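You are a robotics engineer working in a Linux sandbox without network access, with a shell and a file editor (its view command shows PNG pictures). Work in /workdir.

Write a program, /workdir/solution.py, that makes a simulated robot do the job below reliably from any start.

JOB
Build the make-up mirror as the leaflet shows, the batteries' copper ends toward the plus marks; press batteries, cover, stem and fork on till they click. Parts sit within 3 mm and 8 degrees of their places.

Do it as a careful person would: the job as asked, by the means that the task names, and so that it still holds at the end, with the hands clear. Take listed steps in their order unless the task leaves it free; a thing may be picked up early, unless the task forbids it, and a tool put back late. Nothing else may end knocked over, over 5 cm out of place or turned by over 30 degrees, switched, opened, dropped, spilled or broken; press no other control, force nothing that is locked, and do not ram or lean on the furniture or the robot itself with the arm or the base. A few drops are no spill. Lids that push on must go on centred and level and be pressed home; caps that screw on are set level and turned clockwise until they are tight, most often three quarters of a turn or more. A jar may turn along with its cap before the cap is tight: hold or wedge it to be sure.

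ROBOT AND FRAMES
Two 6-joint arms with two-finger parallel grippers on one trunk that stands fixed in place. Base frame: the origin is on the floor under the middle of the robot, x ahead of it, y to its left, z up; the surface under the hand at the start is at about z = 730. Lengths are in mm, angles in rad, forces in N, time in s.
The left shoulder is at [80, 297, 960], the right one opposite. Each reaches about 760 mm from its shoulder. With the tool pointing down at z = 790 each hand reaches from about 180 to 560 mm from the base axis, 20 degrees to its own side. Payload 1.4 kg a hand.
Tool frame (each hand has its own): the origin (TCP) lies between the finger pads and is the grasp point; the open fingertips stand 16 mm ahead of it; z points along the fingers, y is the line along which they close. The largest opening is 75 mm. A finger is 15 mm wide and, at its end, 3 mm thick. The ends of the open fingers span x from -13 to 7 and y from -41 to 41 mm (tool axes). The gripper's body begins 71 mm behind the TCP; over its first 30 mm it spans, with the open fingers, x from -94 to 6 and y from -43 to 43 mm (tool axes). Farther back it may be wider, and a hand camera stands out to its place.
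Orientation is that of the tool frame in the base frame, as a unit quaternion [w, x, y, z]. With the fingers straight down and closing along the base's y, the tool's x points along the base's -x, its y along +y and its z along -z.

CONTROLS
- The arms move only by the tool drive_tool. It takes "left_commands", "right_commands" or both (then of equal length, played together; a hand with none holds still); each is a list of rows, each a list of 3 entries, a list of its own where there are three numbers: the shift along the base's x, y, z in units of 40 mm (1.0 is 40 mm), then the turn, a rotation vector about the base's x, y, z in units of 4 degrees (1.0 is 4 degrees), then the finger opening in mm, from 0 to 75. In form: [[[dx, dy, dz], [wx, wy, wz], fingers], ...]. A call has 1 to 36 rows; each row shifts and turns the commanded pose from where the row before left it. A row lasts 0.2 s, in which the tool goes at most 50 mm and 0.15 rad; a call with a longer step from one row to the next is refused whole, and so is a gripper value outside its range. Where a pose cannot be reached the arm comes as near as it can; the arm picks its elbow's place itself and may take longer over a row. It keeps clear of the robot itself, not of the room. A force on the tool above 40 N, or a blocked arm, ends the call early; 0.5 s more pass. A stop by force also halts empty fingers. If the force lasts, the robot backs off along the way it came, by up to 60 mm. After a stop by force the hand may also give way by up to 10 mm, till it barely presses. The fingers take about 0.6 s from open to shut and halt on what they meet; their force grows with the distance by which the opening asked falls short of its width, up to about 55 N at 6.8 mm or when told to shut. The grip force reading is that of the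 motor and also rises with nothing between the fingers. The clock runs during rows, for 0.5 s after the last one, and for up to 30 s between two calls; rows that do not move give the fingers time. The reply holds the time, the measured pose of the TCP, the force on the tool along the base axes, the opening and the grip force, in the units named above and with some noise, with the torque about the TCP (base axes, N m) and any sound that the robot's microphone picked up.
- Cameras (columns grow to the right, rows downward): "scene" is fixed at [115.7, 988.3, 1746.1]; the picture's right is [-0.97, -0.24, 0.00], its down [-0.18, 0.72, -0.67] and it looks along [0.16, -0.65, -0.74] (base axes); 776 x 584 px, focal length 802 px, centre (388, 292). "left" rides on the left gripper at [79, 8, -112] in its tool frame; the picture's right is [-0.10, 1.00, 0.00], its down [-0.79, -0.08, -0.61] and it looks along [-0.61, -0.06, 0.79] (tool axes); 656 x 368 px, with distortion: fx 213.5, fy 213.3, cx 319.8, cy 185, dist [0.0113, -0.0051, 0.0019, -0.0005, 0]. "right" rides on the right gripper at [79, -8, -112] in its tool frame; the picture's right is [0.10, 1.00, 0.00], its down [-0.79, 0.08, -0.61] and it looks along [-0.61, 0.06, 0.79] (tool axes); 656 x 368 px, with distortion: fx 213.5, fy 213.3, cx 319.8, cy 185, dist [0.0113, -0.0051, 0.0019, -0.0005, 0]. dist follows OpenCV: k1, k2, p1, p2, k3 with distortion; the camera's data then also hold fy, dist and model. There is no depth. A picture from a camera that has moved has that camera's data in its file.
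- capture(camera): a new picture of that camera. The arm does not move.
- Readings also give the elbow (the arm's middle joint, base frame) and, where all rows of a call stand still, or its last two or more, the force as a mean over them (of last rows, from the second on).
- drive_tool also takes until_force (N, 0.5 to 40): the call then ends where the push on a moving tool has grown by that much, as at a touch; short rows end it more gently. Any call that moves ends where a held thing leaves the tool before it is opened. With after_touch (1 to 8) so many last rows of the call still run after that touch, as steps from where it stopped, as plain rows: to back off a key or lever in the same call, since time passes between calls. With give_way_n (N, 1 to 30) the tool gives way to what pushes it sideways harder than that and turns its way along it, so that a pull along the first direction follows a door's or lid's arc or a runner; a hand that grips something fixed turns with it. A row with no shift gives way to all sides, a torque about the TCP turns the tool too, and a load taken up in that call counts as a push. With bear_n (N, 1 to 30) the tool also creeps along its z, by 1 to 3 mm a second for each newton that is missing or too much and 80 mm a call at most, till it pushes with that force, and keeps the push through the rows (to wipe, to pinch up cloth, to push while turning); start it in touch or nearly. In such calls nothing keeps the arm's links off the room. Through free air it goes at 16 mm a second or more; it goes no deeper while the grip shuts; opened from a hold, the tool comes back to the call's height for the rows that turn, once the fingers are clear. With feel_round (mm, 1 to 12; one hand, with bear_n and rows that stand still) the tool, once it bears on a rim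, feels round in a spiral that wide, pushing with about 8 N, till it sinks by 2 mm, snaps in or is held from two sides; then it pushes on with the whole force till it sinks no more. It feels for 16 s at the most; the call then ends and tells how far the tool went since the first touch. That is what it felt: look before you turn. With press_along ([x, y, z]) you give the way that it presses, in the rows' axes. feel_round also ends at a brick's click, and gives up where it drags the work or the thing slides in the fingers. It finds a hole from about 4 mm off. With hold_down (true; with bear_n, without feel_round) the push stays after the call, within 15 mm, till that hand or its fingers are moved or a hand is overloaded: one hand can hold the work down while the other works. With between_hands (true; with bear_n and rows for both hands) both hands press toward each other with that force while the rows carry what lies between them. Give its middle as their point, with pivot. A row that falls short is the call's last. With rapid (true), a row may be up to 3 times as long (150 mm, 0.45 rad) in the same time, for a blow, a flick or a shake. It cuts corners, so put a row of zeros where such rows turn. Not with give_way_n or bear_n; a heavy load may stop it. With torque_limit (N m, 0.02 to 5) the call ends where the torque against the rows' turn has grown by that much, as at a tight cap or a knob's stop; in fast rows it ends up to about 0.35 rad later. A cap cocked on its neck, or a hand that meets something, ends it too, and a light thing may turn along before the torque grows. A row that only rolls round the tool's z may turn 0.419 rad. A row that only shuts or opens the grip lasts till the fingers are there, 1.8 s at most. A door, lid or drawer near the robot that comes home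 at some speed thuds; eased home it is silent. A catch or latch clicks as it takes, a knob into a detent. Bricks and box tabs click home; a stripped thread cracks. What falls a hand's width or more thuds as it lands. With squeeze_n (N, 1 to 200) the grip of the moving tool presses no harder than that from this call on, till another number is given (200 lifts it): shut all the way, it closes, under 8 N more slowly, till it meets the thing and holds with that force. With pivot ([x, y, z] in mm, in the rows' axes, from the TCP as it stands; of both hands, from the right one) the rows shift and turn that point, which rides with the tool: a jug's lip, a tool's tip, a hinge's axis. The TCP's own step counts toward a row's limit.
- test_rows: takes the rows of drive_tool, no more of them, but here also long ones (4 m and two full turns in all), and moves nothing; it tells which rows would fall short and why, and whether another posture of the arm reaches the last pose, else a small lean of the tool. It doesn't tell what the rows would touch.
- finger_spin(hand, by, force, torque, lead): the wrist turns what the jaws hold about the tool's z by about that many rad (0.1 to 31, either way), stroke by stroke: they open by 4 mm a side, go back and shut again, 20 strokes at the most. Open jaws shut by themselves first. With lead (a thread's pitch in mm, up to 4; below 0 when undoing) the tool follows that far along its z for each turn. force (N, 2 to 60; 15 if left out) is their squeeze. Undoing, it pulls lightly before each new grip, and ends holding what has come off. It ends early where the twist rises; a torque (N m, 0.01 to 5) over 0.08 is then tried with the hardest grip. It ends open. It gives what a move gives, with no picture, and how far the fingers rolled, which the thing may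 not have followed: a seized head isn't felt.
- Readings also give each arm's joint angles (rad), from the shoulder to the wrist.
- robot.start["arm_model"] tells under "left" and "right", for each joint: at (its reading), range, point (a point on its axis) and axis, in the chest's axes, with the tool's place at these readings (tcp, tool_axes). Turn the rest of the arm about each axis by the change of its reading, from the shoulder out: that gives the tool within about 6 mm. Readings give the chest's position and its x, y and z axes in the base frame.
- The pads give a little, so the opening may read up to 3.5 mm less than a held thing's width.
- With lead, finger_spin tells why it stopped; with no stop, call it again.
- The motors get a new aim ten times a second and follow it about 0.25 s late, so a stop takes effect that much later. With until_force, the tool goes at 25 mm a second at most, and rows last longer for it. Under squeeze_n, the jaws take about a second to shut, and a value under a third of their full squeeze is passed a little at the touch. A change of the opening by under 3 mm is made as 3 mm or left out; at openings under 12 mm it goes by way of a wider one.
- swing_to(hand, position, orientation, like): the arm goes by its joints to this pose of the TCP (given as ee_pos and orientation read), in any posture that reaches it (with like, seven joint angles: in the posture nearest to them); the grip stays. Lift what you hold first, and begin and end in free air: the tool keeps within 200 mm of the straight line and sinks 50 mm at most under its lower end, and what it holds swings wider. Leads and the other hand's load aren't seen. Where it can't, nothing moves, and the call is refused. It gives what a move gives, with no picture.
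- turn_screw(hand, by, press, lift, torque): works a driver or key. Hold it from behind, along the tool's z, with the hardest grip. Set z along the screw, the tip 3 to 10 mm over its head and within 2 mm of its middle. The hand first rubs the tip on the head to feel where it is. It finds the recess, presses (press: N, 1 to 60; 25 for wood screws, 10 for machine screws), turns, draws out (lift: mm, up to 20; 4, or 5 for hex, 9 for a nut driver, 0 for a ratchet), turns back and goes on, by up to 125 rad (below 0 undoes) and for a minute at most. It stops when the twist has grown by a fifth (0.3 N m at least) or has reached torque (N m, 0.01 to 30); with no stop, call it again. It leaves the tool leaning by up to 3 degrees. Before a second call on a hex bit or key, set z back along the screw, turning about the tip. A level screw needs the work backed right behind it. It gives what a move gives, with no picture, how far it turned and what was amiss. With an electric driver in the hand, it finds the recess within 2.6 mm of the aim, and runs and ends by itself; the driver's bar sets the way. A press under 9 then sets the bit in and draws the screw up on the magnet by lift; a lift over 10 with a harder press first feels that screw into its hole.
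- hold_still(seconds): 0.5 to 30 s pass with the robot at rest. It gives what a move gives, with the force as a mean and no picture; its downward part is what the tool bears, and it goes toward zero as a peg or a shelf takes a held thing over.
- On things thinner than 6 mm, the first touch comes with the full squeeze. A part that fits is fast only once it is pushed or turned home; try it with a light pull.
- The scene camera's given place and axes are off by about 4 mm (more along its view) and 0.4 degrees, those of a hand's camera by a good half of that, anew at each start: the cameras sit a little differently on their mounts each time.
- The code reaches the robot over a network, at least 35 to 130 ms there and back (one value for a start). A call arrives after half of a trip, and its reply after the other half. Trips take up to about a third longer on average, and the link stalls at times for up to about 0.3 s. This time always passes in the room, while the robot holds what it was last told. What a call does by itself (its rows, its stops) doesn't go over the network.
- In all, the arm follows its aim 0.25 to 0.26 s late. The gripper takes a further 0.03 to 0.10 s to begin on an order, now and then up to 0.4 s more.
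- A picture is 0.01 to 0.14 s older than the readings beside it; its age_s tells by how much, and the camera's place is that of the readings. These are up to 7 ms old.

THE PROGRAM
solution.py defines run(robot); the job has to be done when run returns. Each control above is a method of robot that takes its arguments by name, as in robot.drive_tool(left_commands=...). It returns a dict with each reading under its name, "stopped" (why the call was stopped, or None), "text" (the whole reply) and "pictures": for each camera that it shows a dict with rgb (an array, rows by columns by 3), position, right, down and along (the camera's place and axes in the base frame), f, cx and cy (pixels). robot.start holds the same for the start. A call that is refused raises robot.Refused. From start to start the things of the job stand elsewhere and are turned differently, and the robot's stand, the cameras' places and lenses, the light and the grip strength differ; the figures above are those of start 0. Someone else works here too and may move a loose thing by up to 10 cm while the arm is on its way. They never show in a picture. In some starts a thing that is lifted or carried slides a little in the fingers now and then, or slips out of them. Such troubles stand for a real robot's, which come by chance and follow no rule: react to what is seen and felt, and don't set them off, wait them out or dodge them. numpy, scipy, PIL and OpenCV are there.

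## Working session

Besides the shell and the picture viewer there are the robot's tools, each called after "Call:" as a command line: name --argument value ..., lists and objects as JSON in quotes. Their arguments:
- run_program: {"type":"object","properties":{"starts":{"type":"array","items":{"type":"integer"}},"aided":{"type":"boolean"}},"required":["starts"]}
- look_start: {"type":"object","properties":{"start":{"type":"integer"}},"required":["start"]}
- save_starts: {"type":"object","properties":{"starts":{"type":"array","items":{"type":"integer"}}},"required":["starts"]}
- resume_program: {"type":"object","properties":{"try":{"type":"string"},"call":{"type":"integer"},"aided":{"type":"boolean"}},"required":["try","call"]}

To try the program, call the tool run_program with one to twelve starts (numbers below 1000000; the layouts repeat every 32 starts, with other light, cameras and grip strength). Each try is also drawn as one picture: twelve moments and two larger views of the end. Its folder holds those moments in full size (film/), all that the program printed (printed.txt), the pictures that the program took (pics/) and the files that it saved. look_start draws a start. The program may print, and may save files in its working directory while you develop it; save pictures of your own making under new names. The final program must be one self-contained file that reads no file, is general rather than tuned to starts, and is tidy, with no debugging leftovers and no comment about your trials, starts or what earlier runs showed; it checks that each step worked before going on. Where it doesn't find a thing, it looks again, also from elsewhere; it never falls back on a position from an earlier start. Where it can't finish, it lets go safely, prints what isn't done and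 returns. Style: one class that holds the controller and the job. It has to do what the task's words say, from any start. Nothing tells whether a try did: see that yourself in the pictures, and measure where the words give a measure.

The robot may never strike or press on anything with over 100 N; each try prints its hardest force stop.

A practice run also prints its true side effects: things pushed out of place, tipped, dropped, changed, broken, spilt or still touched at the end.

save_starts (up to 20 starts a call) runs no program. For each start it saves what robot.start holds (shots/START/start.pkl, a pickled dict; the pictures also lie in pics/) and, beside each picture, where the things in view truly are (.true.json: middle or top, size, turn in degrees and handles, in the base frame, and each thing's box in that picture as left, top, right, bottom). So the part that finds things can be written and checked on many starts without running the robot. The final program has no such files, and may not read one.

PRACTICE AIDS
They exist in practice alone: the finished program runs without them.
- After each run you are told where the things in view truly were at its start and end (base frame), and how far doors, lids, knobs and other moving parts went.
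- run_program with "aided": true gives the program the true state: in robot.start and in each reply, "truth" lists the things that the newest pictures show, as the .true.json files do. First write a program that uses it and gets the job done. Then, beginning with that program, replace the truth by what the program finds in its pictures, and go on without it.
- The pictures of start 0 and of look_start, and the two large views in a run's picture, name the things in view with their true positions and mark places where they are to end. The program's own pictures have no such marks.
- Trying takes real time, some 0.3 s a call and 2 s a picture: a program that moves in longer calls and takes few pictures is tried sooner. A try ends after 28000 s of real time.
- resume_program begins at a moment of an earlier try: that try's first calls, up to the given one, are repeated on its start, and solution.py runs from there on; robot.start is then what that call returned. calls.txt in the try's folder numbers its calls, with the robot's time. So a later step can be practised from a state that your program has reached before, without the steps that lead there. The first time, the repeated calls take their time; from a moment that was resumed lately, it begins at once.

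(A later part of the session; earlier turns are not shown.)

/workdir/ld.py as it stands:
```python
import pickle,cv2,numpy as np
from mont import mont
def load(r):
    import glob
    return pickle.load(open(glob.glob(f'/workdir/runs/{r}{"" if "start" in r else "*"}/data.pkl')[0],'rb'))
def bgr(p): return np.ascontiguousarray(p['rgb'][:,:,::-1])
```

View /workdir/v/a.png

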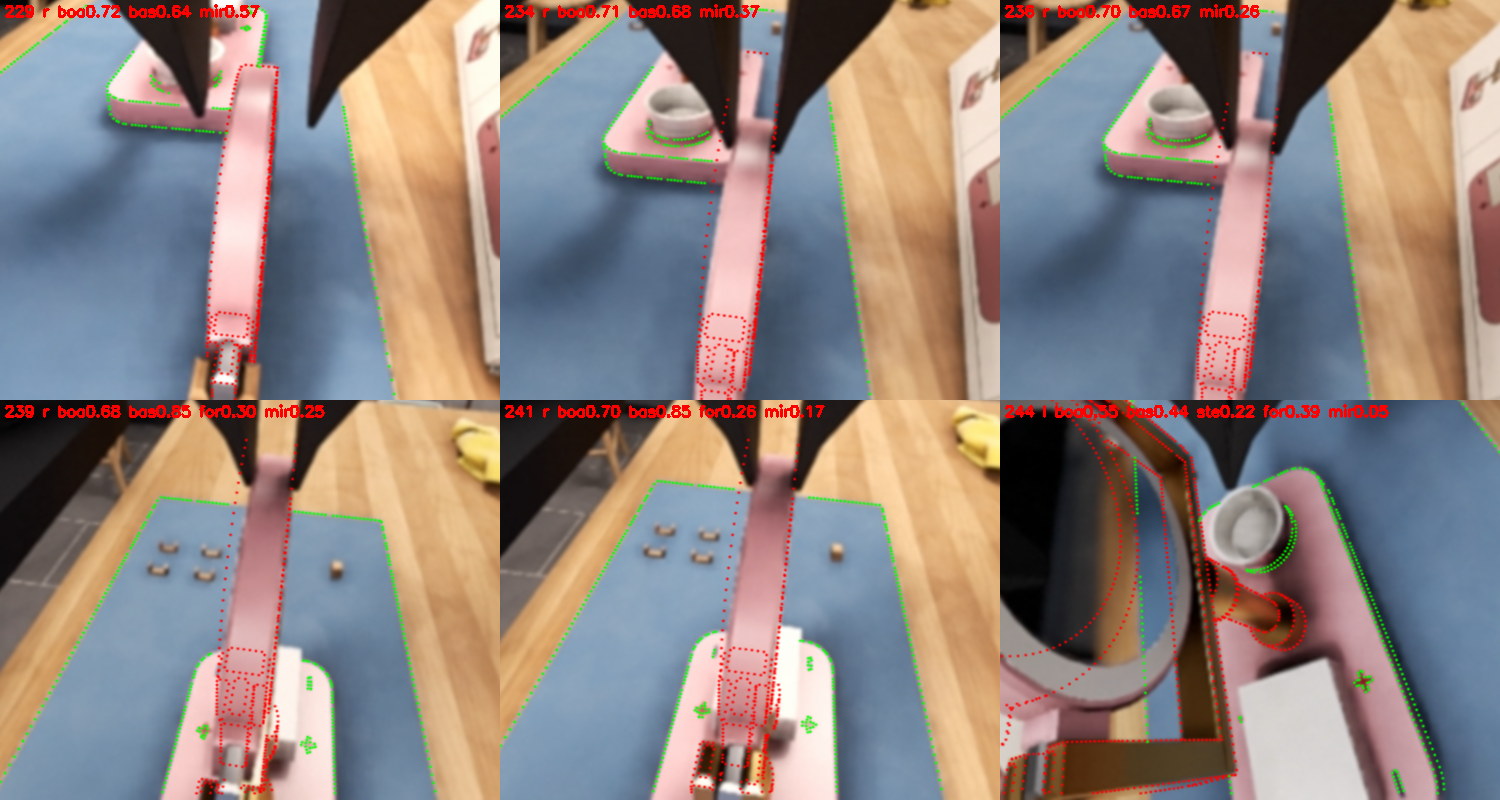

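```bash
cd /workdir && sed -n '/^def edge_evidence/,/^def roll_shown/p' main.py; cat t73.py; cat dv.py | head -30
```

```text
def edge_evidence(view, seen, offsets):
    """For each bit and each offset across it: the colour step there, and how well it fits the bit, from 0 to 1."""
    pitch = offsets[1] - offsets[0]
    near, far = max(1, round(1 / pitch)), max(1, round(2.5 / pitch))
    wide = offsets[0] + pitch * np.arange(-far, len(offsets) + far)
    pixels = seen.pixels[:, None] + wide[:, None] * seen.across[:, None]
    beside = seen.across[:, None, ::-1] * (1, -1)
    colours = sum(sample(view.image, pixels + k * beside) for k in (-1, 0, 1)) / 3

    def rise(profile, span):
        return profile[:, far + span:len(wide) - far + span] - profile[:, far - span:len(wide) - far - span]

    step = norm(rise(colours, near))
    strength = 1 - np.exp(-np.maximum(step - 0.02, 0) / 0.15)
    fit = 0.45 * strength
    for material, likeness in view.maps.items():
        mine = seen.rim & (seen.material == material)
        if mine.any():
            fit[mine] = strength[mine] * np.maximum(0.35 - 0.65 * rise(sample(likeness, pixels[mine]) / 255, far), 0)
    return step, fit


def gather(terms, D, reach, pitch):
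    """Stacks the evidence of all terms about the pose D, with how each bit moves across itself as D is twisted."""
    offsets = steps(-reach, reach, pitch)
    rows = []
    for view, name, shape, before, after in terms:
        seen = visible_bits(view, name, shape, before @ D @ after)
        if len(seen.local):
            pull = np.stack([((project(view, seen.points + 0.1 * axis) - seen.pixels) * seen.across).sum(1) * 10
                             for axis in (before @ D)[:3, :3].T], 1)
            rows.append((np.c_[pull, np.cross(carry(after, seen.local), pull)], np.minimum(seen.length, 3) / 3, seen.rim,
                         *edge_evidence(view, seen, offsets)))
    if not rows:
        return None
    J, weight, rim, step, fit = (np.concatenate(column) for column in zip(*rows))
    return Record(J=J, weight=weight, rim=rim, step=step, fit=fit, offsets=offsets)


def search(found, prior, gone, random):
    """The twist that best lays the bits on the evidence, found by breeding random tries."""
    pick = random.permutation(len(found.J))[:350]
    J, weight = found.J[pick], found.weight[pick] * min(1.0, 60 / found.weight[pick].sum())
    pitch, reach = found.offsets[1] - found.offsets[0], found.offsets[-1]
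    moved = (J.T * weight) @ J / weight.sum()
    best = np.zeros((1, 6))
    for spread, brood, keep in ((0.4, 1200, 40), (0.2, 20, 30), (0.1, 20, 16), (0.05, 25, 8), (0.025, 30, 1)):
        blur = max(0.4 * spread * reach / pitch, 0.6)
        table = cv2.GaussianBlur(cv2.dilate(found.fit[pick], np.ones((1, int(blur) * 2 + 1))), (0, 1), blur)
        table = np.pad(table, ((0, 0), (1, 1)), constant_values=table.mean()) * weight[:, None]
        root = np.linalg.cholesky(np.linalg.inv(3 * moved / (spread * reach) ** 2 + prior * (0.4 / spread)))
        tries = np.vstack([best, np.repeat(best, brood, 0) + random.normal(size=(len(best) * brood, 6)) @ root.T])
        columns = np.clip(np.rint((tries @ J.T + reach) / pitch).astype(int) + 1, 0, table.shape[1] - 1)
        score = table[np.arange(len(J)), columns].sum(1) - 0.5 * (((tries + gone) @ prior) * (tries + gone)).sum(1)
        best = tries[np.argsort(-score)[:keep]]
    return best[0]


def polish(found, prior, gone):
    """The twist that draws the bits onto their nearest fitting colour steps, and the information that these give.
    Blur makes a whole outline look a little too wide or too narrow, which is fitted as a seventh value."""
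    a, b, c = found.step[:, :-2], found.step[:, 1:-1], found.step[:, 2:]
    peak = (b >= a) & (b > c)
    reach, pitch = found.offsets[-1], found.offsets[1] - found.offsets[0]
    at = np.where(peak, found.offsets[1:-1] + pitch * 0.5 * (a - c) / np.minimum(a - 2 * b + c, -1e-6), 0)
    merit = peak * found.fit[:, 1:-1]
    choice = np.arange(len(at)), (merit * np.exp(-(at / reach) ** 2 * 1.5)).argmax(1)
    at, d, J, prior = at[choice], np.zeros(7), np.c_[found.J, found.rim], np.pad(prior, (0, 1))
    for scale in (reach / 2, reach / 4, 0.5, 0.5):
        weight = found.weight * merit[choice] / (1 + ((at - J @ d) / scale) ** 2)
        information = (J.T * weight) @ J + np.diag([0] * 6 + [0.3 ** -2])
        d = np.linalg.solve(information + prior, J.T @ (weight * at) - prior[:, :6] @ gone)
    hits = merit[choice] * np.exp(-0.5 * ((at - J @ d) / 0.7) ** 2)
    return d[:6], (information - np.outer(information[6], information[6]) / information[6, 6])[:6, :6], hits


def register(terms, spread, random):
    """Fits one pose D to the pictures, given that it lies about so far (6 values or a covariance) from none.

    A term (view, name, shape, before, after) says that the shape shows at before @ D @ after in the view's camera.
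    The result's score is the mean fit of the outline, from 0 to 1, its support the count of bits that were seen,
    and its merit the evidence for it less what its unlikeliness costs."""
    cover = np.diag(np.square(spread)) if np.ndim(spread) == 1 else spread
    prior, D = np.linalg.inv(cover), np.eye(4)
    nothing = Record(pose=D, score=0.0, support=0.0, merit=-99.0, information=np.zeros((6, 6)))
    found = gather(terms, D, 1, 1)
    if found is None:
        return nothing
    reach = np.clip(2.8 * np.sqrt(np.percentile(((found.J @ cover) * found.J).sum(1), 80)), 4, 60)
    while reach >= 4 and found is not None:
        D = D @ twist(search(gather(terms, D, round(reach), 1.0), prior, untwist(D), random))
        found, reach = gather(terms, D, 1, 1), reach / 3
    for reach in (3, 2, 2):
        found = gather(terms, D, reach, 0.5)
        if found is None:
            return nothing
        d, information, hits = polish(found, prior, untwist(D))
        D = D @ twist(d)
    evidence, support = hits @ found.weight, found.weight.sum()
    return Record(pose=D, score=evidence / (found.weight @ np.where(found.rim, 1, 0.45)), support=support, information=information,
                  merit=evidence * min(1, 60 / support) - 0.5 * untwist(D) @ prior @ untwist(D))


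def roll_shown(view, kind, M):
"""t73.py name mode runs...: looks at a held part, as logged (old) or replayed (new): error against the truth"""
from dv import *
import sys
name,mode=sys.argv[1:3];kind=PARTS[name]
for run in sorted(sum([glob.glob('runs/%s*'%r) for r in sys.argv[3:]],[])):
    d=load(run[5:]);s=None;out=[]
    for x in d['views']:
        if 'after' not in x or name not in x['before'][2] or x['before'][2][name].anchor not in HANDS: s=None;continue
        if name not in x['names']: continue
        if mode=='new':
            first=s is None
            if first: s=builder(d,x);s.done=set(list(PARTS)[:list(PARTS).index(name)]);s.lost=set()
            v=revive(d,x);v.scores={};s.bent=lambda h:x['bents'][h];s.reply=x['reply']
            if s.things[name].anchor==x['hand'] and not first: s.loosen(name,0.12*SLIDE,s.tool(x['hand']));s.loosen('base', spread((0.4, 0.4, 0), (0, 0, 0.2)))
            s.absorb(v,*x['names']);T=s.where(name);sc=v.scores.get(name,(0,0,0))
        else: T=x['after'][name][1];sc=x['scores'].get(name,(0,0,0))
        t=[t for t in x['truth'] if t['name'].endswith(kind)];c=carry(T,((SHAPES[kind].low+SHAPES[kind].high)/2)[None])[0]
        if not t: out.append('%d?'%x['call']);continue
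        t=min(t,key=lambda t:norm(c-t['centre']));e=c-t['centre']
        out.append('%d%s%.0f%s(%.0f %.0f|%.0f)'%(x['call'],'o' if x['hand']==x['before'][2][name].anchor else 'S',100*sc[0],'!'*int(sc[2]),e[1],e[2],np.arccos(min(1,T[2,2]))/DEG-(t.get('tilt') or 0)))
    print(run[5:],*out)
from main import *
from ld import *
import json
def make_view(p,camera): return Record(camera=camera,screens=[],balls=np.zeros((0,4)),**develop(p))
def given(p):
    U,_,V=np.linalg.svd(np.array([p['right'],p['down'],p['along']]).T); return pose(U@V,p['position'])
def truth(s):
    T={}
    for c in ('scene','left','right'):
        for t in json.load(open(f'/workdir/shots/{s%32}/pics/000_{c}.true.json'))['things']: T[(t['name'],tuple(t['centre']))]=t
    return list(T.values())
def draw(view,items,k=2,crop=None,at=None):
    im=cv2.resize((view.image[:,:,::-1]*255).astype(np.uint8),None,fx=k,fy=k,interpolation=cv2.INTER_CUBIC);c=None
    for name,shape,T,col in items:
        s=visible_bits(view,name,shape,inverse(view.camera)@T);u=(s.pixels+.5)*k-.5
        if c is None and len(u): c=(u.min(0)+u.max(0))/2
        for x,y in u: cv2.circle(im,(int(x*16),int(y*16)),11,col,-1,cv2.LINE_AA,4)
    if at is not None: c=project(view,carry(inverse(view.camera),np.array([at],float)))[0]*k
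    if crop:
        if c is None: c=np.array(im.shape[1::-1])/2
        c=np.clip(c,np.array(crop)/2,np.array(im.shape[1::-1])-np.array(crop)/2)
        im=cv2.getRectSubPix(im,crop,(float(round(c[0])),float(round(c[1]))))
    return np.ascontiguousarray(im[::-1,::-1])
def save(ims,cols,scale=1,labels=None,name='a'): cv2.imwrite(f'/workdir/v/{name}.png',mont(ims,cols,scale,labels))
np.set_printoptions(suppress=True,precision=2,linewidth=170)
import glob
class Fake:
    def __init__(s,d): s.start=d['start'];s.d=d
    def capture(s,camera):
        v=[v for v in s.d['views'] if v['hand']==camera][0];return dict(pictures={camera:v['picture']})
```

```bash
cd /workdir && cat src/e_look.py
```

```text
    # ------------------------------------------------------------ looking

    def outlook(self, hand, **picture):
        """A view from where the hand is now."""
        view = Record(hand=hand, bents={h: self.bent(h) for h in HANDS}, gaps={h: self.gap(h) for h in HANDS}, **picture)
        self.aim(view)
        return view

    def snap(self, hand):
        return self.outlook(hand, **develop(self.robot.capture(camera=hand)['pictures'][hand]))

    def camera(self, view, state):
        return self.where(view.hand, state, view.bents) @ self.eye(view.hand, state)

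    def aim(self, *views):
        """Works out where views were taken from and what stood in their way."""
        for view in views:
            view.camera = self.camera(view, self.state)
            view.screens = [(h, finger_shape(view.gaps[h]), self.where(h, None, view.bents), 2.0) for h in HANDS]
            view.screens += [(name, SHAPES[t.kind], self.where(name, None, view.bents), 1.0 if t.anchor in HANDS else -0.5)
                             for name, t in self.things.items() if t.kind in SCREENING and self.known(name)]
            other = other_hand(view.hand)
            centres, radii = arm_balls(other, self.posture(other, view.bents[other]), hand_balls(other, 0))
            view.balls = np.c_[centres, radii][radii > 10]

    def learn(self, view, name):
        """Fits a thing in a view and corrects all that is known by it. Tells whether it is there; None if it is hidden."""
        kind, anchor = self.things[name].kind, self.things[name].anchor
        states = self.state + np.vstack([np.zeros(len(self.state)), 1e-4 * np.eye(len(self.state))])
        M = inverse(self.camera(view, states)) @ self.where(name, states, view.bents)
        H = untwist(inverse(M[0]) @ M[1:]).T / 1e-4
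        own = H[:, PLACE[name]]
        cover = H @ self.doubt @ H.T + np.diag(BLUR.get(name, spread(0.2, 0.25)) ** 2)
        terms = [(view, name, SHAPES[kind], M[0], np.eye(4))]
        fit, upset = register(terms, cover, self.random), np.zeros((6, 6))
        if fit.support < 25:
            return None
        if fit.score < 1.35 * LEAST_SCORE[kind]:
            wider = register(terms, 4 * cover, self.random)
            fit = wider if wider.merit > fit.merit + 2 else fit
        if name not in self.done and (name != 'board' or fit.score < 1.35 * LEAST_SCORE[kind]):
            moved = self.looseness(name, SLIDE, self.tool(anchor)) if anchor in HANDS else self.looseness(name, SHOVE.get(name, SHOVE['part']))
            wider = register(terms, cover + own @ moved @ own.T, self.random)
            fit, upset = (wider, moved) if wider.merit > fit.merit + (3 if name in PARTS else 7) else (fit, upset)
        if fit.score < LEAST_SCORE[kind]:
            return False
        cover += own @ upset @ own.T
        self.doubt[PLACE[name], PLACE[name]] += upset
        gain = self.doubt @ H.T @ np.linalg.inv(cover)
        self.state += gain @ untwist(fit.pose)
        self.doubt -= gain @ (cover - np.linalg.inv(np.linalg.inv(cover) + 0.5 * fit.information)) @ gain.T
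        self.doubt = (self.doubt + self.doubt.T) / 2
        if kind in ROUND and name not in self.done:
            self.reckon_moved(name, roll_shown(view, kind, M[0] @ fit.pose))
        self.aim(view)
        return True

    def absorb(self, view, *names):
        """Learns from the board, the base and the named parts in a view that was taken after the arms had moved on."""
        for hand in HANDS:
            at, moved = STRAY[hand], norm(view.bents[hand] - self.last_seen_at[hand])
            if moved > 0.002:
                kept = 0.92 * np.exp(-moved / 0.6)
                self.last_seen_at[hand] = view.bents[hand]
                self.state[at] *= kept
                self.doubt[at, :] *= kept
                self.doubt[:, at] *= kept
                self.doubt[at, at] += (1 - kept ** 2) * np.diag(STRAY_SPREAD ** 2)
        self.aim(view)
        view.shows = {name: self.learn(view, name) for name in dict.fromkeys(('board', 'base', *names))
                      if name in self.things and self.known(name)}

    def look(self, hand, *names):
        view = self.snap(hand)
        self.absorb(view, *names)
        return view

    def viewpoints(self, hand, target, near, far, lowest=40 * DEG, highest=90 * DEG, wide=0.4, count=6000):
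        """Random postures in which the camera has the target in the part of its picture that the fingers leave free."""
        draw = self.random.uniform
        toward = turn(2, draw(0, 2 * PI, count)) @ turn(1, PI / 2 + np.arcsin(draw(np.sin(lowest), np.sin(highest), count)))
        cameras = shift(*target) @ toward @ turn(2, draw(0, 2 * PI, count)) @ shift(z=-draw(near, far, count))
        cameras = cameras @ turn(0, -draw(0.15, 0.45, count)) @ turn(1, draw(-wide, wide, count))
        q = backward(hand, cameras @ inverse(self.eye(hand)))
        ok = self.leeway(hand, q) > 0.05
        return q[ok], cameras[ok]

    def first_free(self, hand, q, cost, margin=30.0, **options):
        """The cheapest of the postures that has room around it, or None."""
        order = np.argsort(cost)
        for k in range(0, min(len(order), 600), 60):
            chunk = order[k:k + 60]
            free = chunk[self.clearance(hand, q[chunk], **options) >= margin]
            if len(free):
                return q[free[0]]
        return None

    def watch(self, hand, name, points, near, far, lowest, highest, unlike=()):
        """Brings a camera to where it shows the points of a thing, from another side than the given eyes; tells whether it could."""
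        target = points.mean(0)
        q, cameras = self.viewpoints(hand, target, near, far, lowest, highest, 0.65, 12000)
        rays = cameras[:, :3, 3] - target
        cost = 0.004 * norm(rays) + 0.15 * norm(q - self.posture(hand))
        for eye in unlike:
            cost += 1.5 * (unit(rays) @ unit(eye - target)) ** 2
        order = np.argsort(cost + self.random.exponential(0.5, len(cost)))[:900]
        order = order[self.clearance(hand, q[order]) >= 25][:60]
        view = self.outlook(hand)
        view.screens = [screen for screen in view.screens if screen[0] != hand]
        for k in order:
            view.camera = cameras[k]
            local = carry(inverse(view.camera), points)
            framed = (np.abs(local[:, :2] / local[:, 2:] + (0, 0.2)) < (1.3, 0.62)).all(1)
            cost[k] += 3 * (1 - (framed & unscreened(view, local, name)).mean())
        return any(self.reach(hand, q[k], None if self.held(hand) else 0, tries)
                   for k, tries in zip(order[np.argsort(cost[order])], (12, 12, 50, 50)))

    # ------------------------------------------------------------ the survey

    def survey(self):
        """Finds the board, learns the errors of both arms from views of it, and returns those views."""
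        self.put('parts', 'unseen parts', np.eye(4))
        self.put('leaflet', 'unseen leaflet', np.eye(4))
        views = []
        for hand, side in zip(HANDS, (1, -1)):
            self.travel(hand, backward(hand, shift(310, 120 * side, 960) @ turn(1, PI)), opening=0)
            views.append(self.snap(hand))
        self.put('board', 'board', find_board(views), spread((25, 25, 0), (0, 0, 6)))
        for view in views:
            self.absorb(view)
        board = self.where('board')
        self.put('base', 'base', board @ shift(0, 20), spread((1.5, 1.5, 0), (0, 0, 0.5)), 'board')
        self.put('fittings', 'fittings', board, anchor='board')
        self.put('rack', 'rack', board @ RACK, anchor='board')
        self.put('mirror', 'mirror', board @ RACKED, spread(1, 1.5), 'board')
        return views + self.sweep()

    def sweep(self):
        """Views of the whole board, each hand's from postures as unlike as may be."""
        views = []
        for hand, side in zip(HANDS[::-1], (1, -1)):
            self.park(other_hand(hand))
            taken = [self.posture(hand)]
            for along in (0, 110, 220, 290, 220, 110, 0):
                target = carry(self.where('board'), np.array([[along * side, 0, 0]]))[0]
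                q, _ = self.viewpoints(hand, target, 280, 380, 48 * DEG)
                novelty = norm((q[:, None] - np.array(taken)) * (1, 1, 1, 1, 1, 0.6)).min(1)
                goal = self.first_free(hand, q, -np.minimum(novelty, 1.2) + 0.15 * norm(q - taken[-1]))
                if goal is not None and self.reach(hand, goal, None if self.held(hand) else 0, 12):
                    views.append(self.look(hand))
                    taken.append(goal)
        return views

    def peer(self, views):
        """The views, and some more of the stretches of the board that they show worst."""
        views = list(views)
        points = carry(self.where('board'), level(steps(-345, 345, 15), steps(-165, 195, 15)) + (0, 0, 10))
        worth = np.all([distance(shape, carry(inverse(T), points)) > 8 for shape, T in self.scenery('parts').values()], 0) * 1.0
        for _ in range(3):
            lack = worth * ramp(plan(views, points, [WHITE])[1], 1.5, 0.3)
            worst = cv2.blur(lack, (6, 6), borderType=cv2.BORDER_CONSTANT)
            if worst.max() < 0.2:
                break
            near = (norm(points - points.reshape(-1, 3)[worst.argmax()]) < 70) & (lack > 0.1)
            hand = self.nearer_hand(points[near].mean(0))
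            if self.watch(hand, None, points[near], 180, 380, 25 * DEG, 90 * DEG, [views[-1].camera[:3, 3]]):
                views.append(self.look(hand))
            worth[near] *= 0.7
        return views

    def spot(self, views, name, around=None, reach=0):
        """Seeks a part or the base in views and notes where it lies; tells whether it showed."""
        kind = PARTS.get(name, name)
        self.aim(*views)
        board = self.where('board')
        known = [board @ RACKED] * (name == 'mirror') + ([self.where(name)] if name in self.things else [])
        floors = [relief([(SHAPES['board'], board)])]
        if name in self.things and name in PARTS:
            floors.append(cv2.erode(self.floor(name), np.ones((5, 5))))
        fits = [fit for heights in floors if views for fit in seek(views, board, heights, name, kind, self.random, around, reach, known)]
        best = max(fits, key=lambda fit: fit.merit, default=None)
        if best is None or best.score < 0.9 * LEAST_SCORE[kind]:
            return False
        self.put(name, kind, best.pose, spread((2.5, 2.5, 1.5), 3) * ((1, 1, 0, 0, 0, 1) if name == 'base' else 1), 'board')
        self.lost.discard(name)
        return True

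    def nearer_hand(self, point):
        """The hand that is best placed to look at a point; the other is taken out of its way."""
        near, far = sorted(HANDS, key=lambda h: norm(point - SHOULDER[h]) + 1000 * bool(self.held(h)))
        self.park(far)
        return near

    def inspect(self, name, *others):
        """Takes two close looks at a part from different sides; tells whether one of them showed it."""
        points, views = surface_balls(PARTS[name], self.where(name))[:, :3], []
        hand = self.nearer_hand(points.mean(0))
        for _ in range(2):
            if self.watch(hand, name, points[::1 + len(points) // 30], 160, 280, 20 * DEG, 70 * DEG, [v.camera[:3, 3] for v in views]):
                views.append(self.look(hand, *others, name))
        return any(view.shows[name] for view in views)

    def find(self, name, around=None):
        """Looks for a part or the base: near a point or where it was last, and then all over the board."""
        self.lost.add(name)
        if around is None and name in self.things:
            around = middle_of(self.things[name].kind, self.where(name))
        if around is not None:
            points, views = np.r_[around[:2], BOARD + 15] + np.vstack([circle(r, 0, 8) for r in (35, 90)]), []
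            hand = self.nearer_hand(around)
            for _ in range(3):
                if self.watch(hand, name, points, 270, 370, 45 * DEG, 90 * DEG, [v.camera[:3, 3] for v in views]):
                    views.append(self.look(hand))
            if self.spot(views, name, around, 135):
                return
        if not self.spot(self.peer(self.sweep()), name):
            raise Failure('the %s was not found' % name)

    def take_stock(self, views):
        """Finds the leaflet and the loose parts in the views."""
        self.board_was = self.where('board')
        self.aim(*views)
        self.put('leaflet', 'leaflet', find_leaflet(views, self.board_was, self.random))
        views = self.peer(views)
        for name in ('fork', 'stem', 'dish', 'cover', 'first battery', 'second battery'):
            if not self.spot(views, name):
                self.lost.add(name)
        del self.things['parts']
```

```bash
cd /workdir && cat src/g_hand.py
```

```text
    # ------------------------------------------------------------ taking and letting go

    def grip(self, hand, opening, **options):
        self.send(hand, [], opening, rest=3, **options)

    def relax(self, hand):
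        """Stops an arm from pushing or pulling."""
        self.send(hand, [self.order_for(hand, self.posture(hand), 0)])

    def farthest(self, hand, poses):
        """The posture for the last of the tool poses that the arm can take with as much room as at the first."""
        q = backward(hand, poses)
        room = self.clearance(hand, q, alone=True)
        return q[max(np.flatnonzero((self.leeway(hand, q) > -0.04) & (room > min(room[0] - 1, 15))), default=0)]

    def grasp(self, name, move, squeeze):
        """Shuts the fingers on a part as planned; tells whether they did. If it lies otherwise than planned for, it is left."""
        hand, in_part = move.hand, inverse(self.where(name)) @ move.tool

        def tool(back=0.0):
            T = self.where(name) @ in_part
            return T @ shift(z=-back - self.sunk(name, T, np.array(move.opening)))

        self.opening[hand] = move.opening
        self.failed_holds.append(move)
        self.travel(hand, self.farthest(hand, tool(steps(BACK, BACK + 20, 10))), move.opening)
        self.loosen(name, spread((1, 1, 0.2), (0.3, 0.3, 1)))
        for _ in range(2):
            if self.look(hand, name).shows[name] is False:
                self.failed_holds.pop()
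                raise self.lose(name, 'is not where it was')
            beyond_reach = self.leeway(hand, backward(hand, tool(steps(0, 24, 12)))).min() < -0.07
            if beyond_reach or norm(untwist(inverse(move.tool) @ tool()) / spread(9, 11)) > 1:
                self.failed_holds.pop()
                return False
            if norm((tool(24) - self.tool(hand))[:3, 3]) > 7:
                self.glide(hand, tool(24))
        self.trim(hand, tool(24), tool(8), (3, np.clip((move.opening - move.hold['width']) / 5, 1.3, 2.2), 5))
        self.glide(hand, tool(), free=False)
        short = (inverse(self.tool(hand)) @ tool())[2, 3]
        if short > 2.5:
            self.glide(hand, tool(-min(short / 2, 3)), free=False)
        self.grip(hand, 0, squeeze_n=squeeze)
        return True

    def take(self, name, move):
        """Picks a part up as planned and checks that the fingers have it."""
        hand, kind, how = move.hand, PARTS[name], HANDLING[PARTS[name]]
        squeeze, spare = (LOOSE_GRIP, 14) if kind == 'mirror' else (how.squeeze, 3.5)
        if not self.grasp(name, move, squeeze):
            return
        self.hold, self.taken_at, self.taken_from = move.hold.copy(), self.tool(hand), self.where(name)
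        if not max(self.hold['width'] - 4.5, 0.8) < self.gap(hand) < self.hold['width'] + spare:
            self.grip(hand, move.opening)
            raise self.lose(name, 'was missed by the fingers')
        off = untwist(inverse(self.tool(hand)) @ self.where(name) @ move.hold['pose']) * (1, 0, 1, 0, 1, 0)
        self.put(name, kind, self.tool(hand) @ twist(off) @ inverse(self.hold['pose']), spread((1, 0.4, 1), (1.5, 2.5, 1.5)), hand, self.tool(hand))
        self.trail[hand][-1], self.trail_doubt[hand][-1], self.trail_doubt[hand][:, -1] = how.weight, 0, 0
        self.trail_doubt[hand][-1, -1] = (0.4 * how.weight) ** 2
        if kind == 'mirror' and self.gap(hand) < self.hold['width'] + 0.8:
            self.grip(hand, 0, squeeze_n=how.squeeze)
        try:
            self.withdraw(hand, shift(z=how.frees + steps(0, 20, 5)) @ self.tool(hand))
        finally:
            if self.held(hand) == 'mirror':
                self.clear_rack(hand)
        self.look_at_held(name)

    def clear_rack(self, hand):
        """Checks that the mirror has come out of its rack. Fingers that took it aslant grip it firmly only then."""
        self.loosen('mirror', spread((0, 0, 6), 0))
        self.look_at_held('mirror')
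        if (self.where('mirror') - self.where('board') @ RACKED)[2, 3] < 14:
            self.glide(hand, self.taken_at, free=False)
            self.let_go('mirror', 'board', spread((2, 2, 6), 4), self.where('board') @ RACKED)
            raise Failure('the mirror sticks in its rack')
        self.grip(hand, 0, squeeze_n=HANDLING['mirror'].squeeze)

    def draw_board(self, swing):
        """Swings the board's end toward the robot by the mirror in its rack, bit by bit. The soft arm winds up and lets the
        board follow by jerks, so it stops before the next jerk could take the board's middle too far."""
        self.draws += 1
        holds = pinches(shift(z=47) @ DOWN, 14, steps(-30, 30, 15), 6)
        pick = self.picks('right', 'mirror', self.where('mirror'), holds, (steps(-32, 32, 4), (0,)))
        if not len(pick.holds):
            raise Failure('the mirror is out of reach')
        hand, k, start = pick.hand, np.argmin(pick.holds['cost']), self.where('board')
        if not self.grasp('mirror', Record(hand=hand, hold=pick.holds[k], tool=pick.tools[k], opening=pick.openings[k]), 40):
            return
        on_board, wound = inverse(start) @ self.tool(hand), -3
        for ahead in steps(1, swing + 4, 1):
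            before = self.tool(hand)
            self.glide(hand, start @ swung(ahead) @ on_board, free=False)
            went = norm((self.tool(hand) - before)[:2, 3]) / norm((swung(1) @ RACK - RACK)[:2, 3])
            wound = 1 if went > 0.7 else wound + 1
            self.reckon_moved('board', swung(went))
            self.loosen('board', went * spread((2, 2, 0), (0, 0, 0.5)))
            self.look(hand)
            if untwist(inverse(start) @ self.where('board'))[5] < -swing * DEG or self.board_gone() + 6.2 * wound > MOST_DRAWN:
                break
        self.relax(hand)
        self.grip(hand, pick.openings[k])
        self.withdraw(hand, self.tool(hand) @ shift(z=-steps(25, BACK, 10)))
        self.loosen('board', spread((2, 2, 0), (0, 0, 0.5)))
        self.inspect('mirror')

    def withdraw(self, hand, poses):
        self.glide(hand, forward(hand, self.farthest(hand, poses)), 7.0, free=False)

    def lose(self, name, why):
        """Notes that a thing has to be looked for, unless it is held, and returns the failure that says why."""
        if not self.in_hand(name):
            self.lost.add(name)
        return Failure('the %s %s' % (name, why))

    def check_grip(self, name):
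        if self.gap(self.things[name].anchor) < max(self.hold['width'] - 6, 0.8):
            self.put(name, PARTS[name], settled(self.floor(), PARTS[name], self.where(name)), spread(9, 9), 'board')
            raise self.lose(name, 'slipped out of the fingers')

    def look_at_held(self, name, *others):
        """Makes sure that a part is still in the hand and sees how it lies there, in a view that is returned."""
        hand = self.things[name].anchor
        self.check_grip(name)
        self.loosen(name, 0.12 * SLIDE, self.tool(hand))
        return self.look(hand, *others, name)

    def let_go(self, name, anchor, doubt, T):
        """Opens the fingers and draws them back from a part that is then taken to have the pose T."""
        hand, kind = self.things[name].anchor, PARTS[name]
        self.put(name, kind, T, doubt, anchor)
        self.grip(hand, min(self.gap(hand) + HANDLING[kind].leave + 1, 75))
        self.withdraw(hand, self.tool(hand) @ shift(z=-steps(25, BACK, 10)))

    def holding_at(self, name, T):
        """The tool's pose at which the held part has the pose T."""
        return T @ inverse(self.on_anchor(name))

    def set_down(self, name, spot):
        """Lays the held part on the board."""
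        hand, over = self.things[name].anchor, HANDLING[PARTS[name]].frees + 4
        self.travel(hand, self.farthest(hand, self.holding_at(name, shift(z=over + steps(0, 20, 10)) @ spot)))
        self.look_at_held(name)
        self.glide(hand, self.holding_at(name, shift(z=over) @ spot))
        self.glide(hand, self.holding_at(name, shift(z=-3) @ spot), 3.0, free=False)
        self.let_go(name, 'board', spread((2, 2, 1), 3), settled(self.floor(), PARTS[name], self.where(name)))
        if not self.look(hand, name).shows[name]:
            self.lost.add(name)

    # ------------------------------------------------------------ fitting

    def seat_near(self, name):
        """Of the poses in which a part sits right, that which is turned least from how it is."""
        seats = self.seats(name)
        return seats[np.argmin(norm(untwist(inverse(seats) @ self.where(name))[:, 3:]))]

    def offset(self, name):
        """How far a part is from its seat, along and about the seat's axes."""
        on, place = self.seat_of[name]
        frame = self.where(on) @ place
        return untwist(inverse(frame) @ self.where(name) @ inverse(self.seat_near(name)) @ frame)

    def over_seat(self, name, height, turned=0.0, aside=(0, 0)):
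        """The tool's pose at which the held part is so high over its seat."""
        return self.holding_at(name, shift(*aside, height) @ self.seat_near(name) @ turn(2, turned))

    def support(self, name):
        """The parts on which a part's seat rests, from the lowest up."""
        on = self.seat_of[name][0]
        return (*self.support(on), on) if on in PARTS else ()

    def second_eye(self, name):
        """Brings the free hand's camera to where it shows the held part and its seat from the side; tells whether it could."""
        hand, kind = self.things[name].anchor, PARTS[name]
        points = np.vstack([surface_balls(kind, T)[:, :3] for T in (self.seat_near(name), self.where(name))])
        points = points[norm(points - self.seat_near(name)[:3, 3]) < (80 if kind == 'mirror' else 50)]
        eye = (self.tool(hand) @ self.eye(hand))[:3, 3]
        return self.watch(other_hand(hand), name, points[::1 + len(points) // 30], 150, 300, 15 * DEG, 60 * DEG, [eye])

    def jiggle(self, name, force):
        """Bears on the held part lightly, with half that force circling sideways, so that it slips down the bevels of its seat."""
        hand = self.things[name].anchor
        q, around = self.posture(hand), self.random.uniform(0, 2 * PI) + np.arange(10) * PI / 4
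        J = jacobian(hand, q, self.where(name)[:3, 3])[:3]
        torques = np.c_[np.r_[np.cos(around), 0] / 2, np.r_[np.sin(around), 0] / 2, -np.ones(11)] @ J
        self.send(hand, [self.order_for(hand, q, np.tanh(9 * t / (norm(J.T) + 20))) + force * t / STIFFNESS for t in torques])

    def peck(self, name, turned, aside):
        """Lowers the held part gently toward its seat, and lifts it again unless it goes in.
        Tells whether it did, and how far aside it came down."""
        hand, how = self.things[name].anchor, HANDLING[PARTS[name]]
        above = self.over_seat(name, how.rim + 6, turned, aside)
        self.glide(hand, above, 4.0)
        self.trim(hand, above, shift(z=how.rim) @ self.seat_near(name), (1.2, 1.2, 5))
        self.glide(hand, self.over_seat(name, how.caught - 3, turned, aside), 4.0, free=False)
        landed = (self.where(name) - self.seat_near(name))[:2, 3]
        for force, below in ((2.5, how.rim + 5), (3, how.rim + 1), (5, how.rim - 2.5)):
            if how.caught < self.offset(name)[2] < below and norm(self.offset(name)[:2]) < 4:
                self.jiggle(name, force)
        if self.offset(name)[2] < how.caught and norm(self.offset(name)[:2]) < 4:
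            self.glide(hand, self.over_seat(name, -3, turned), 4.0, free=False)
            if self.offset(name)[2] > how.rests:
                self.jiggle(name, 4)
            if self.offset(name)[2] < how.rests + 1.5:
                return True, landed
        self.glide(hand, self.over_seat(name, how.rim + HOVER), free=False)
        return False, landed

    def insert(self, name, goal):
        """Brings the held part into its seat, as far as it goes without force; tells whether it went in."""
        hand, how = self.things[name].anchor, HANDLING[PARTS[name]]
        support, watched, aim = self.support(name), False, np.zeros(2)
        self.travel(hand, self.farthest(hand, self.holding_at(name, shift(z=how.rim + HOVER + steps(0, 20, 10)) @ goal)))
        for attempt, turned in enumerate(TRIED_TURNS[name]):
            self.loosen('base', spread((0.4, 0.4, 0), (0, 0, 0.2)))
            views = [self.look_at_held(name, *support)]
            if attempt == 0:
                self.glide(hand, self.over_seat(name, how.rim + HOVER))
                views.append(self.look(hand, *support, name))
            unsure = attempt > 0 or name in ('stem', 'fork', 'mirror') or not (views[-1].shows.get('base') and views[-1].shows[name])
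            if unsure and (not watched or attempt % 3 == 1):
                watched = self.second_eye(name) or watched
            if watched:
                views.append(self.look(other_hand(hand), *support, name))
            base, seat = ([view.shows.get(thing) for view in views] for thing in ('base', self.seat_of[name][0]))
            if not any(base) and (False in base or not any(seat)):
                raise self.lose('base', 'is not where it was')
            went_in, landed = self.peck(name, turned * DEG, aim + self.random.normal(size=2) * 0.2 * min(attempt, 4))
            if went_in:
                return True
            aim = np.clip(aim - 0.4 * np.clip(landed, -3, 3), -3, 3)
        return False

    def press(self, hand, point, most):
        """Presses down at a point, harder step by step, until it clicks, the point slips or the force is the most allowed.
        The arm is so soft that it has to be told to go far beyond the point."""
        local = carry(inverse(self.tool(hand)), point[None])
        goals = self.order[hand] + np.outer([f for f in PRESSES if f <= most], self.leaning(hand, self.posture(hand), point))
        for goal in goals:
            room = self.clearance(hand, self.posture(hand, goal)[None], hand_balls(hand, 0), {}, give=500)[0]
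            if self.heard_click or room < -10 or (goal != within_range(goal)).any():
                break
            if not self.send(hand, [goal], rest=2) or norm(carry(self.tool(hand), local)[0, :2] - point[:2]) > 6:
                break
        self.relax(hand)

    def push_home(self, name):
        """Presses a part that lies in its seat with the shut fingertips."""
        def over(height, tool):
            return shift(*self.where(name)[:3, 3]) @ shift(z=HANDLING[PARTS[name]].top + height) @ tool

        way, lean, spin = grid(steps(0, 330, 30), steps(0, 50, 5), steps(0, 345, 15))
        tools = turn(2, way * DEG) @ turn(1, lean * DEG) @ turn(2, spin * DEG) @ DOWN @ shift(-2, 0, -16)
        options = []
        for hand in HANDS:
            costs = 0.02 * lean + self.random.uniform(0, 1, len(lean)) * (self.finishing_tries - 1)
            costs, j = self.cheapest(hand, over(7, tools)[None], np.zeros((1, len(tools))), costs[None], HOVER, self.scenery())
            options.append((costs[0], hand, tools[j[0]]))
        cost, hand, tool = min(options, key=lambda option: option[0])
        if np.isinf(cost):
            raise Failure('no hand can press the %s' % name)
        self.travel(hand, self.farthest(hand, over(HOVER + steps(0, 20, 10), tool)), 0)
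        self.look(hand, *self.support(name), name)
        self.glide(hand, over(7, tool))
        self.trim(hand, over(7, tool), over(7, np.eye(4)), (1.5, 1.5, 5))
        self.glide(hand, over(-3, tool), 3.0, free=False)
        self.press(hand, carry(self.tool(hand), np.array([[2, 0, 16]]))[0], PRESSES[-1])
        self.glide(hand, over(HOVER, tool), free=False)
        self.withdraw(hand, self.tool(hand) @ shift(z=-steps(10, 30, 10)))

    def seat(self, name, goal):
        """Puts the held part into its seat and presses on it as hard as the hold bears. If it won't go in, it is put back."""
        hand, how = self.things[name].anchor, HANDLING[PARTS[name]]
        self.heard_click, self.finishing_tries = False, 0
        if not self.insert(name, goal):
            self.put_back(name)
            raise Failure('the %s does not go into its seat' % name)
        self.press(hand, self.where(name)[:3, 3], how.bears)
        self.let_go(name, self.seat_of[name][0], spread(1, 1.5), self.where(name))
        if how.top and not self.heard_click:
            self.look(hand, *self.support(name), name)

    def hang_back(self):
        """Hangs the held mirror in its rack. If it won't go in, it is kept in the hand."""
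        in_fork, self.seat_of['mirror'] = self.seat_of['mirror'], ('board', RACKED)
        with suppress(Failure):
            if self.insert('mirror', self.seat_near('mirror')):
                self.relax(self.things['mirror'].anchor)
                self.let_go('mirror', 'board', spread(2, 4), self.seat_near('mirror'))
        self.seat_of['mirror'] = in_fork

    def put_back(self, name, for_good=False):
        """Returns the held part to where it was taken."""
        if name == 'mirror':
            self.hang_back()
        if self.in_hand(name) and (for_good or name != 'mirror'):
            as_it_lay = np.isfinite(self.strain(self.things[name].anchor, self.holding_at(name, self.taken_from), HOVER))
            self.set_down(name, self.taken_from if as_it_lay else self.taken_at @ self.on_anchor(name))

    def sits_within(self, name, place, angle):
        return (np.abs(self.offset(name)) < spread(place, angle)).all()

    def finish(self, name):
        """Presses a part that lies in its seat until it has clicked or, if it is not one that clicks, checks how it sits."""
        kind = PARTS[name]
        self.finishing_tries += 1
        if HANDLING[kind].top:
            if not self.heard_click:
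                self.push_home(name)
            if self.heard_click:
                on, place = self.seat_of[name]
                self.put(name, kind, self.where(on) @ place, spread(0.4, 0.7), on, self.where(on) @ place)
                return self.done.add(name)
        if not self.inspect(name, *self.support(name)):
            raise self.lose(name, 'is not where it was left')
        if HANDLING[kind].top or not self.sits_within(name, (3, 3, 2.5), (7.8, 2, 2) if kind == 'mirror' else (3, 3, 180)):
            raise Failure('the %s is not home' % name)
        self.done.add(name)
```

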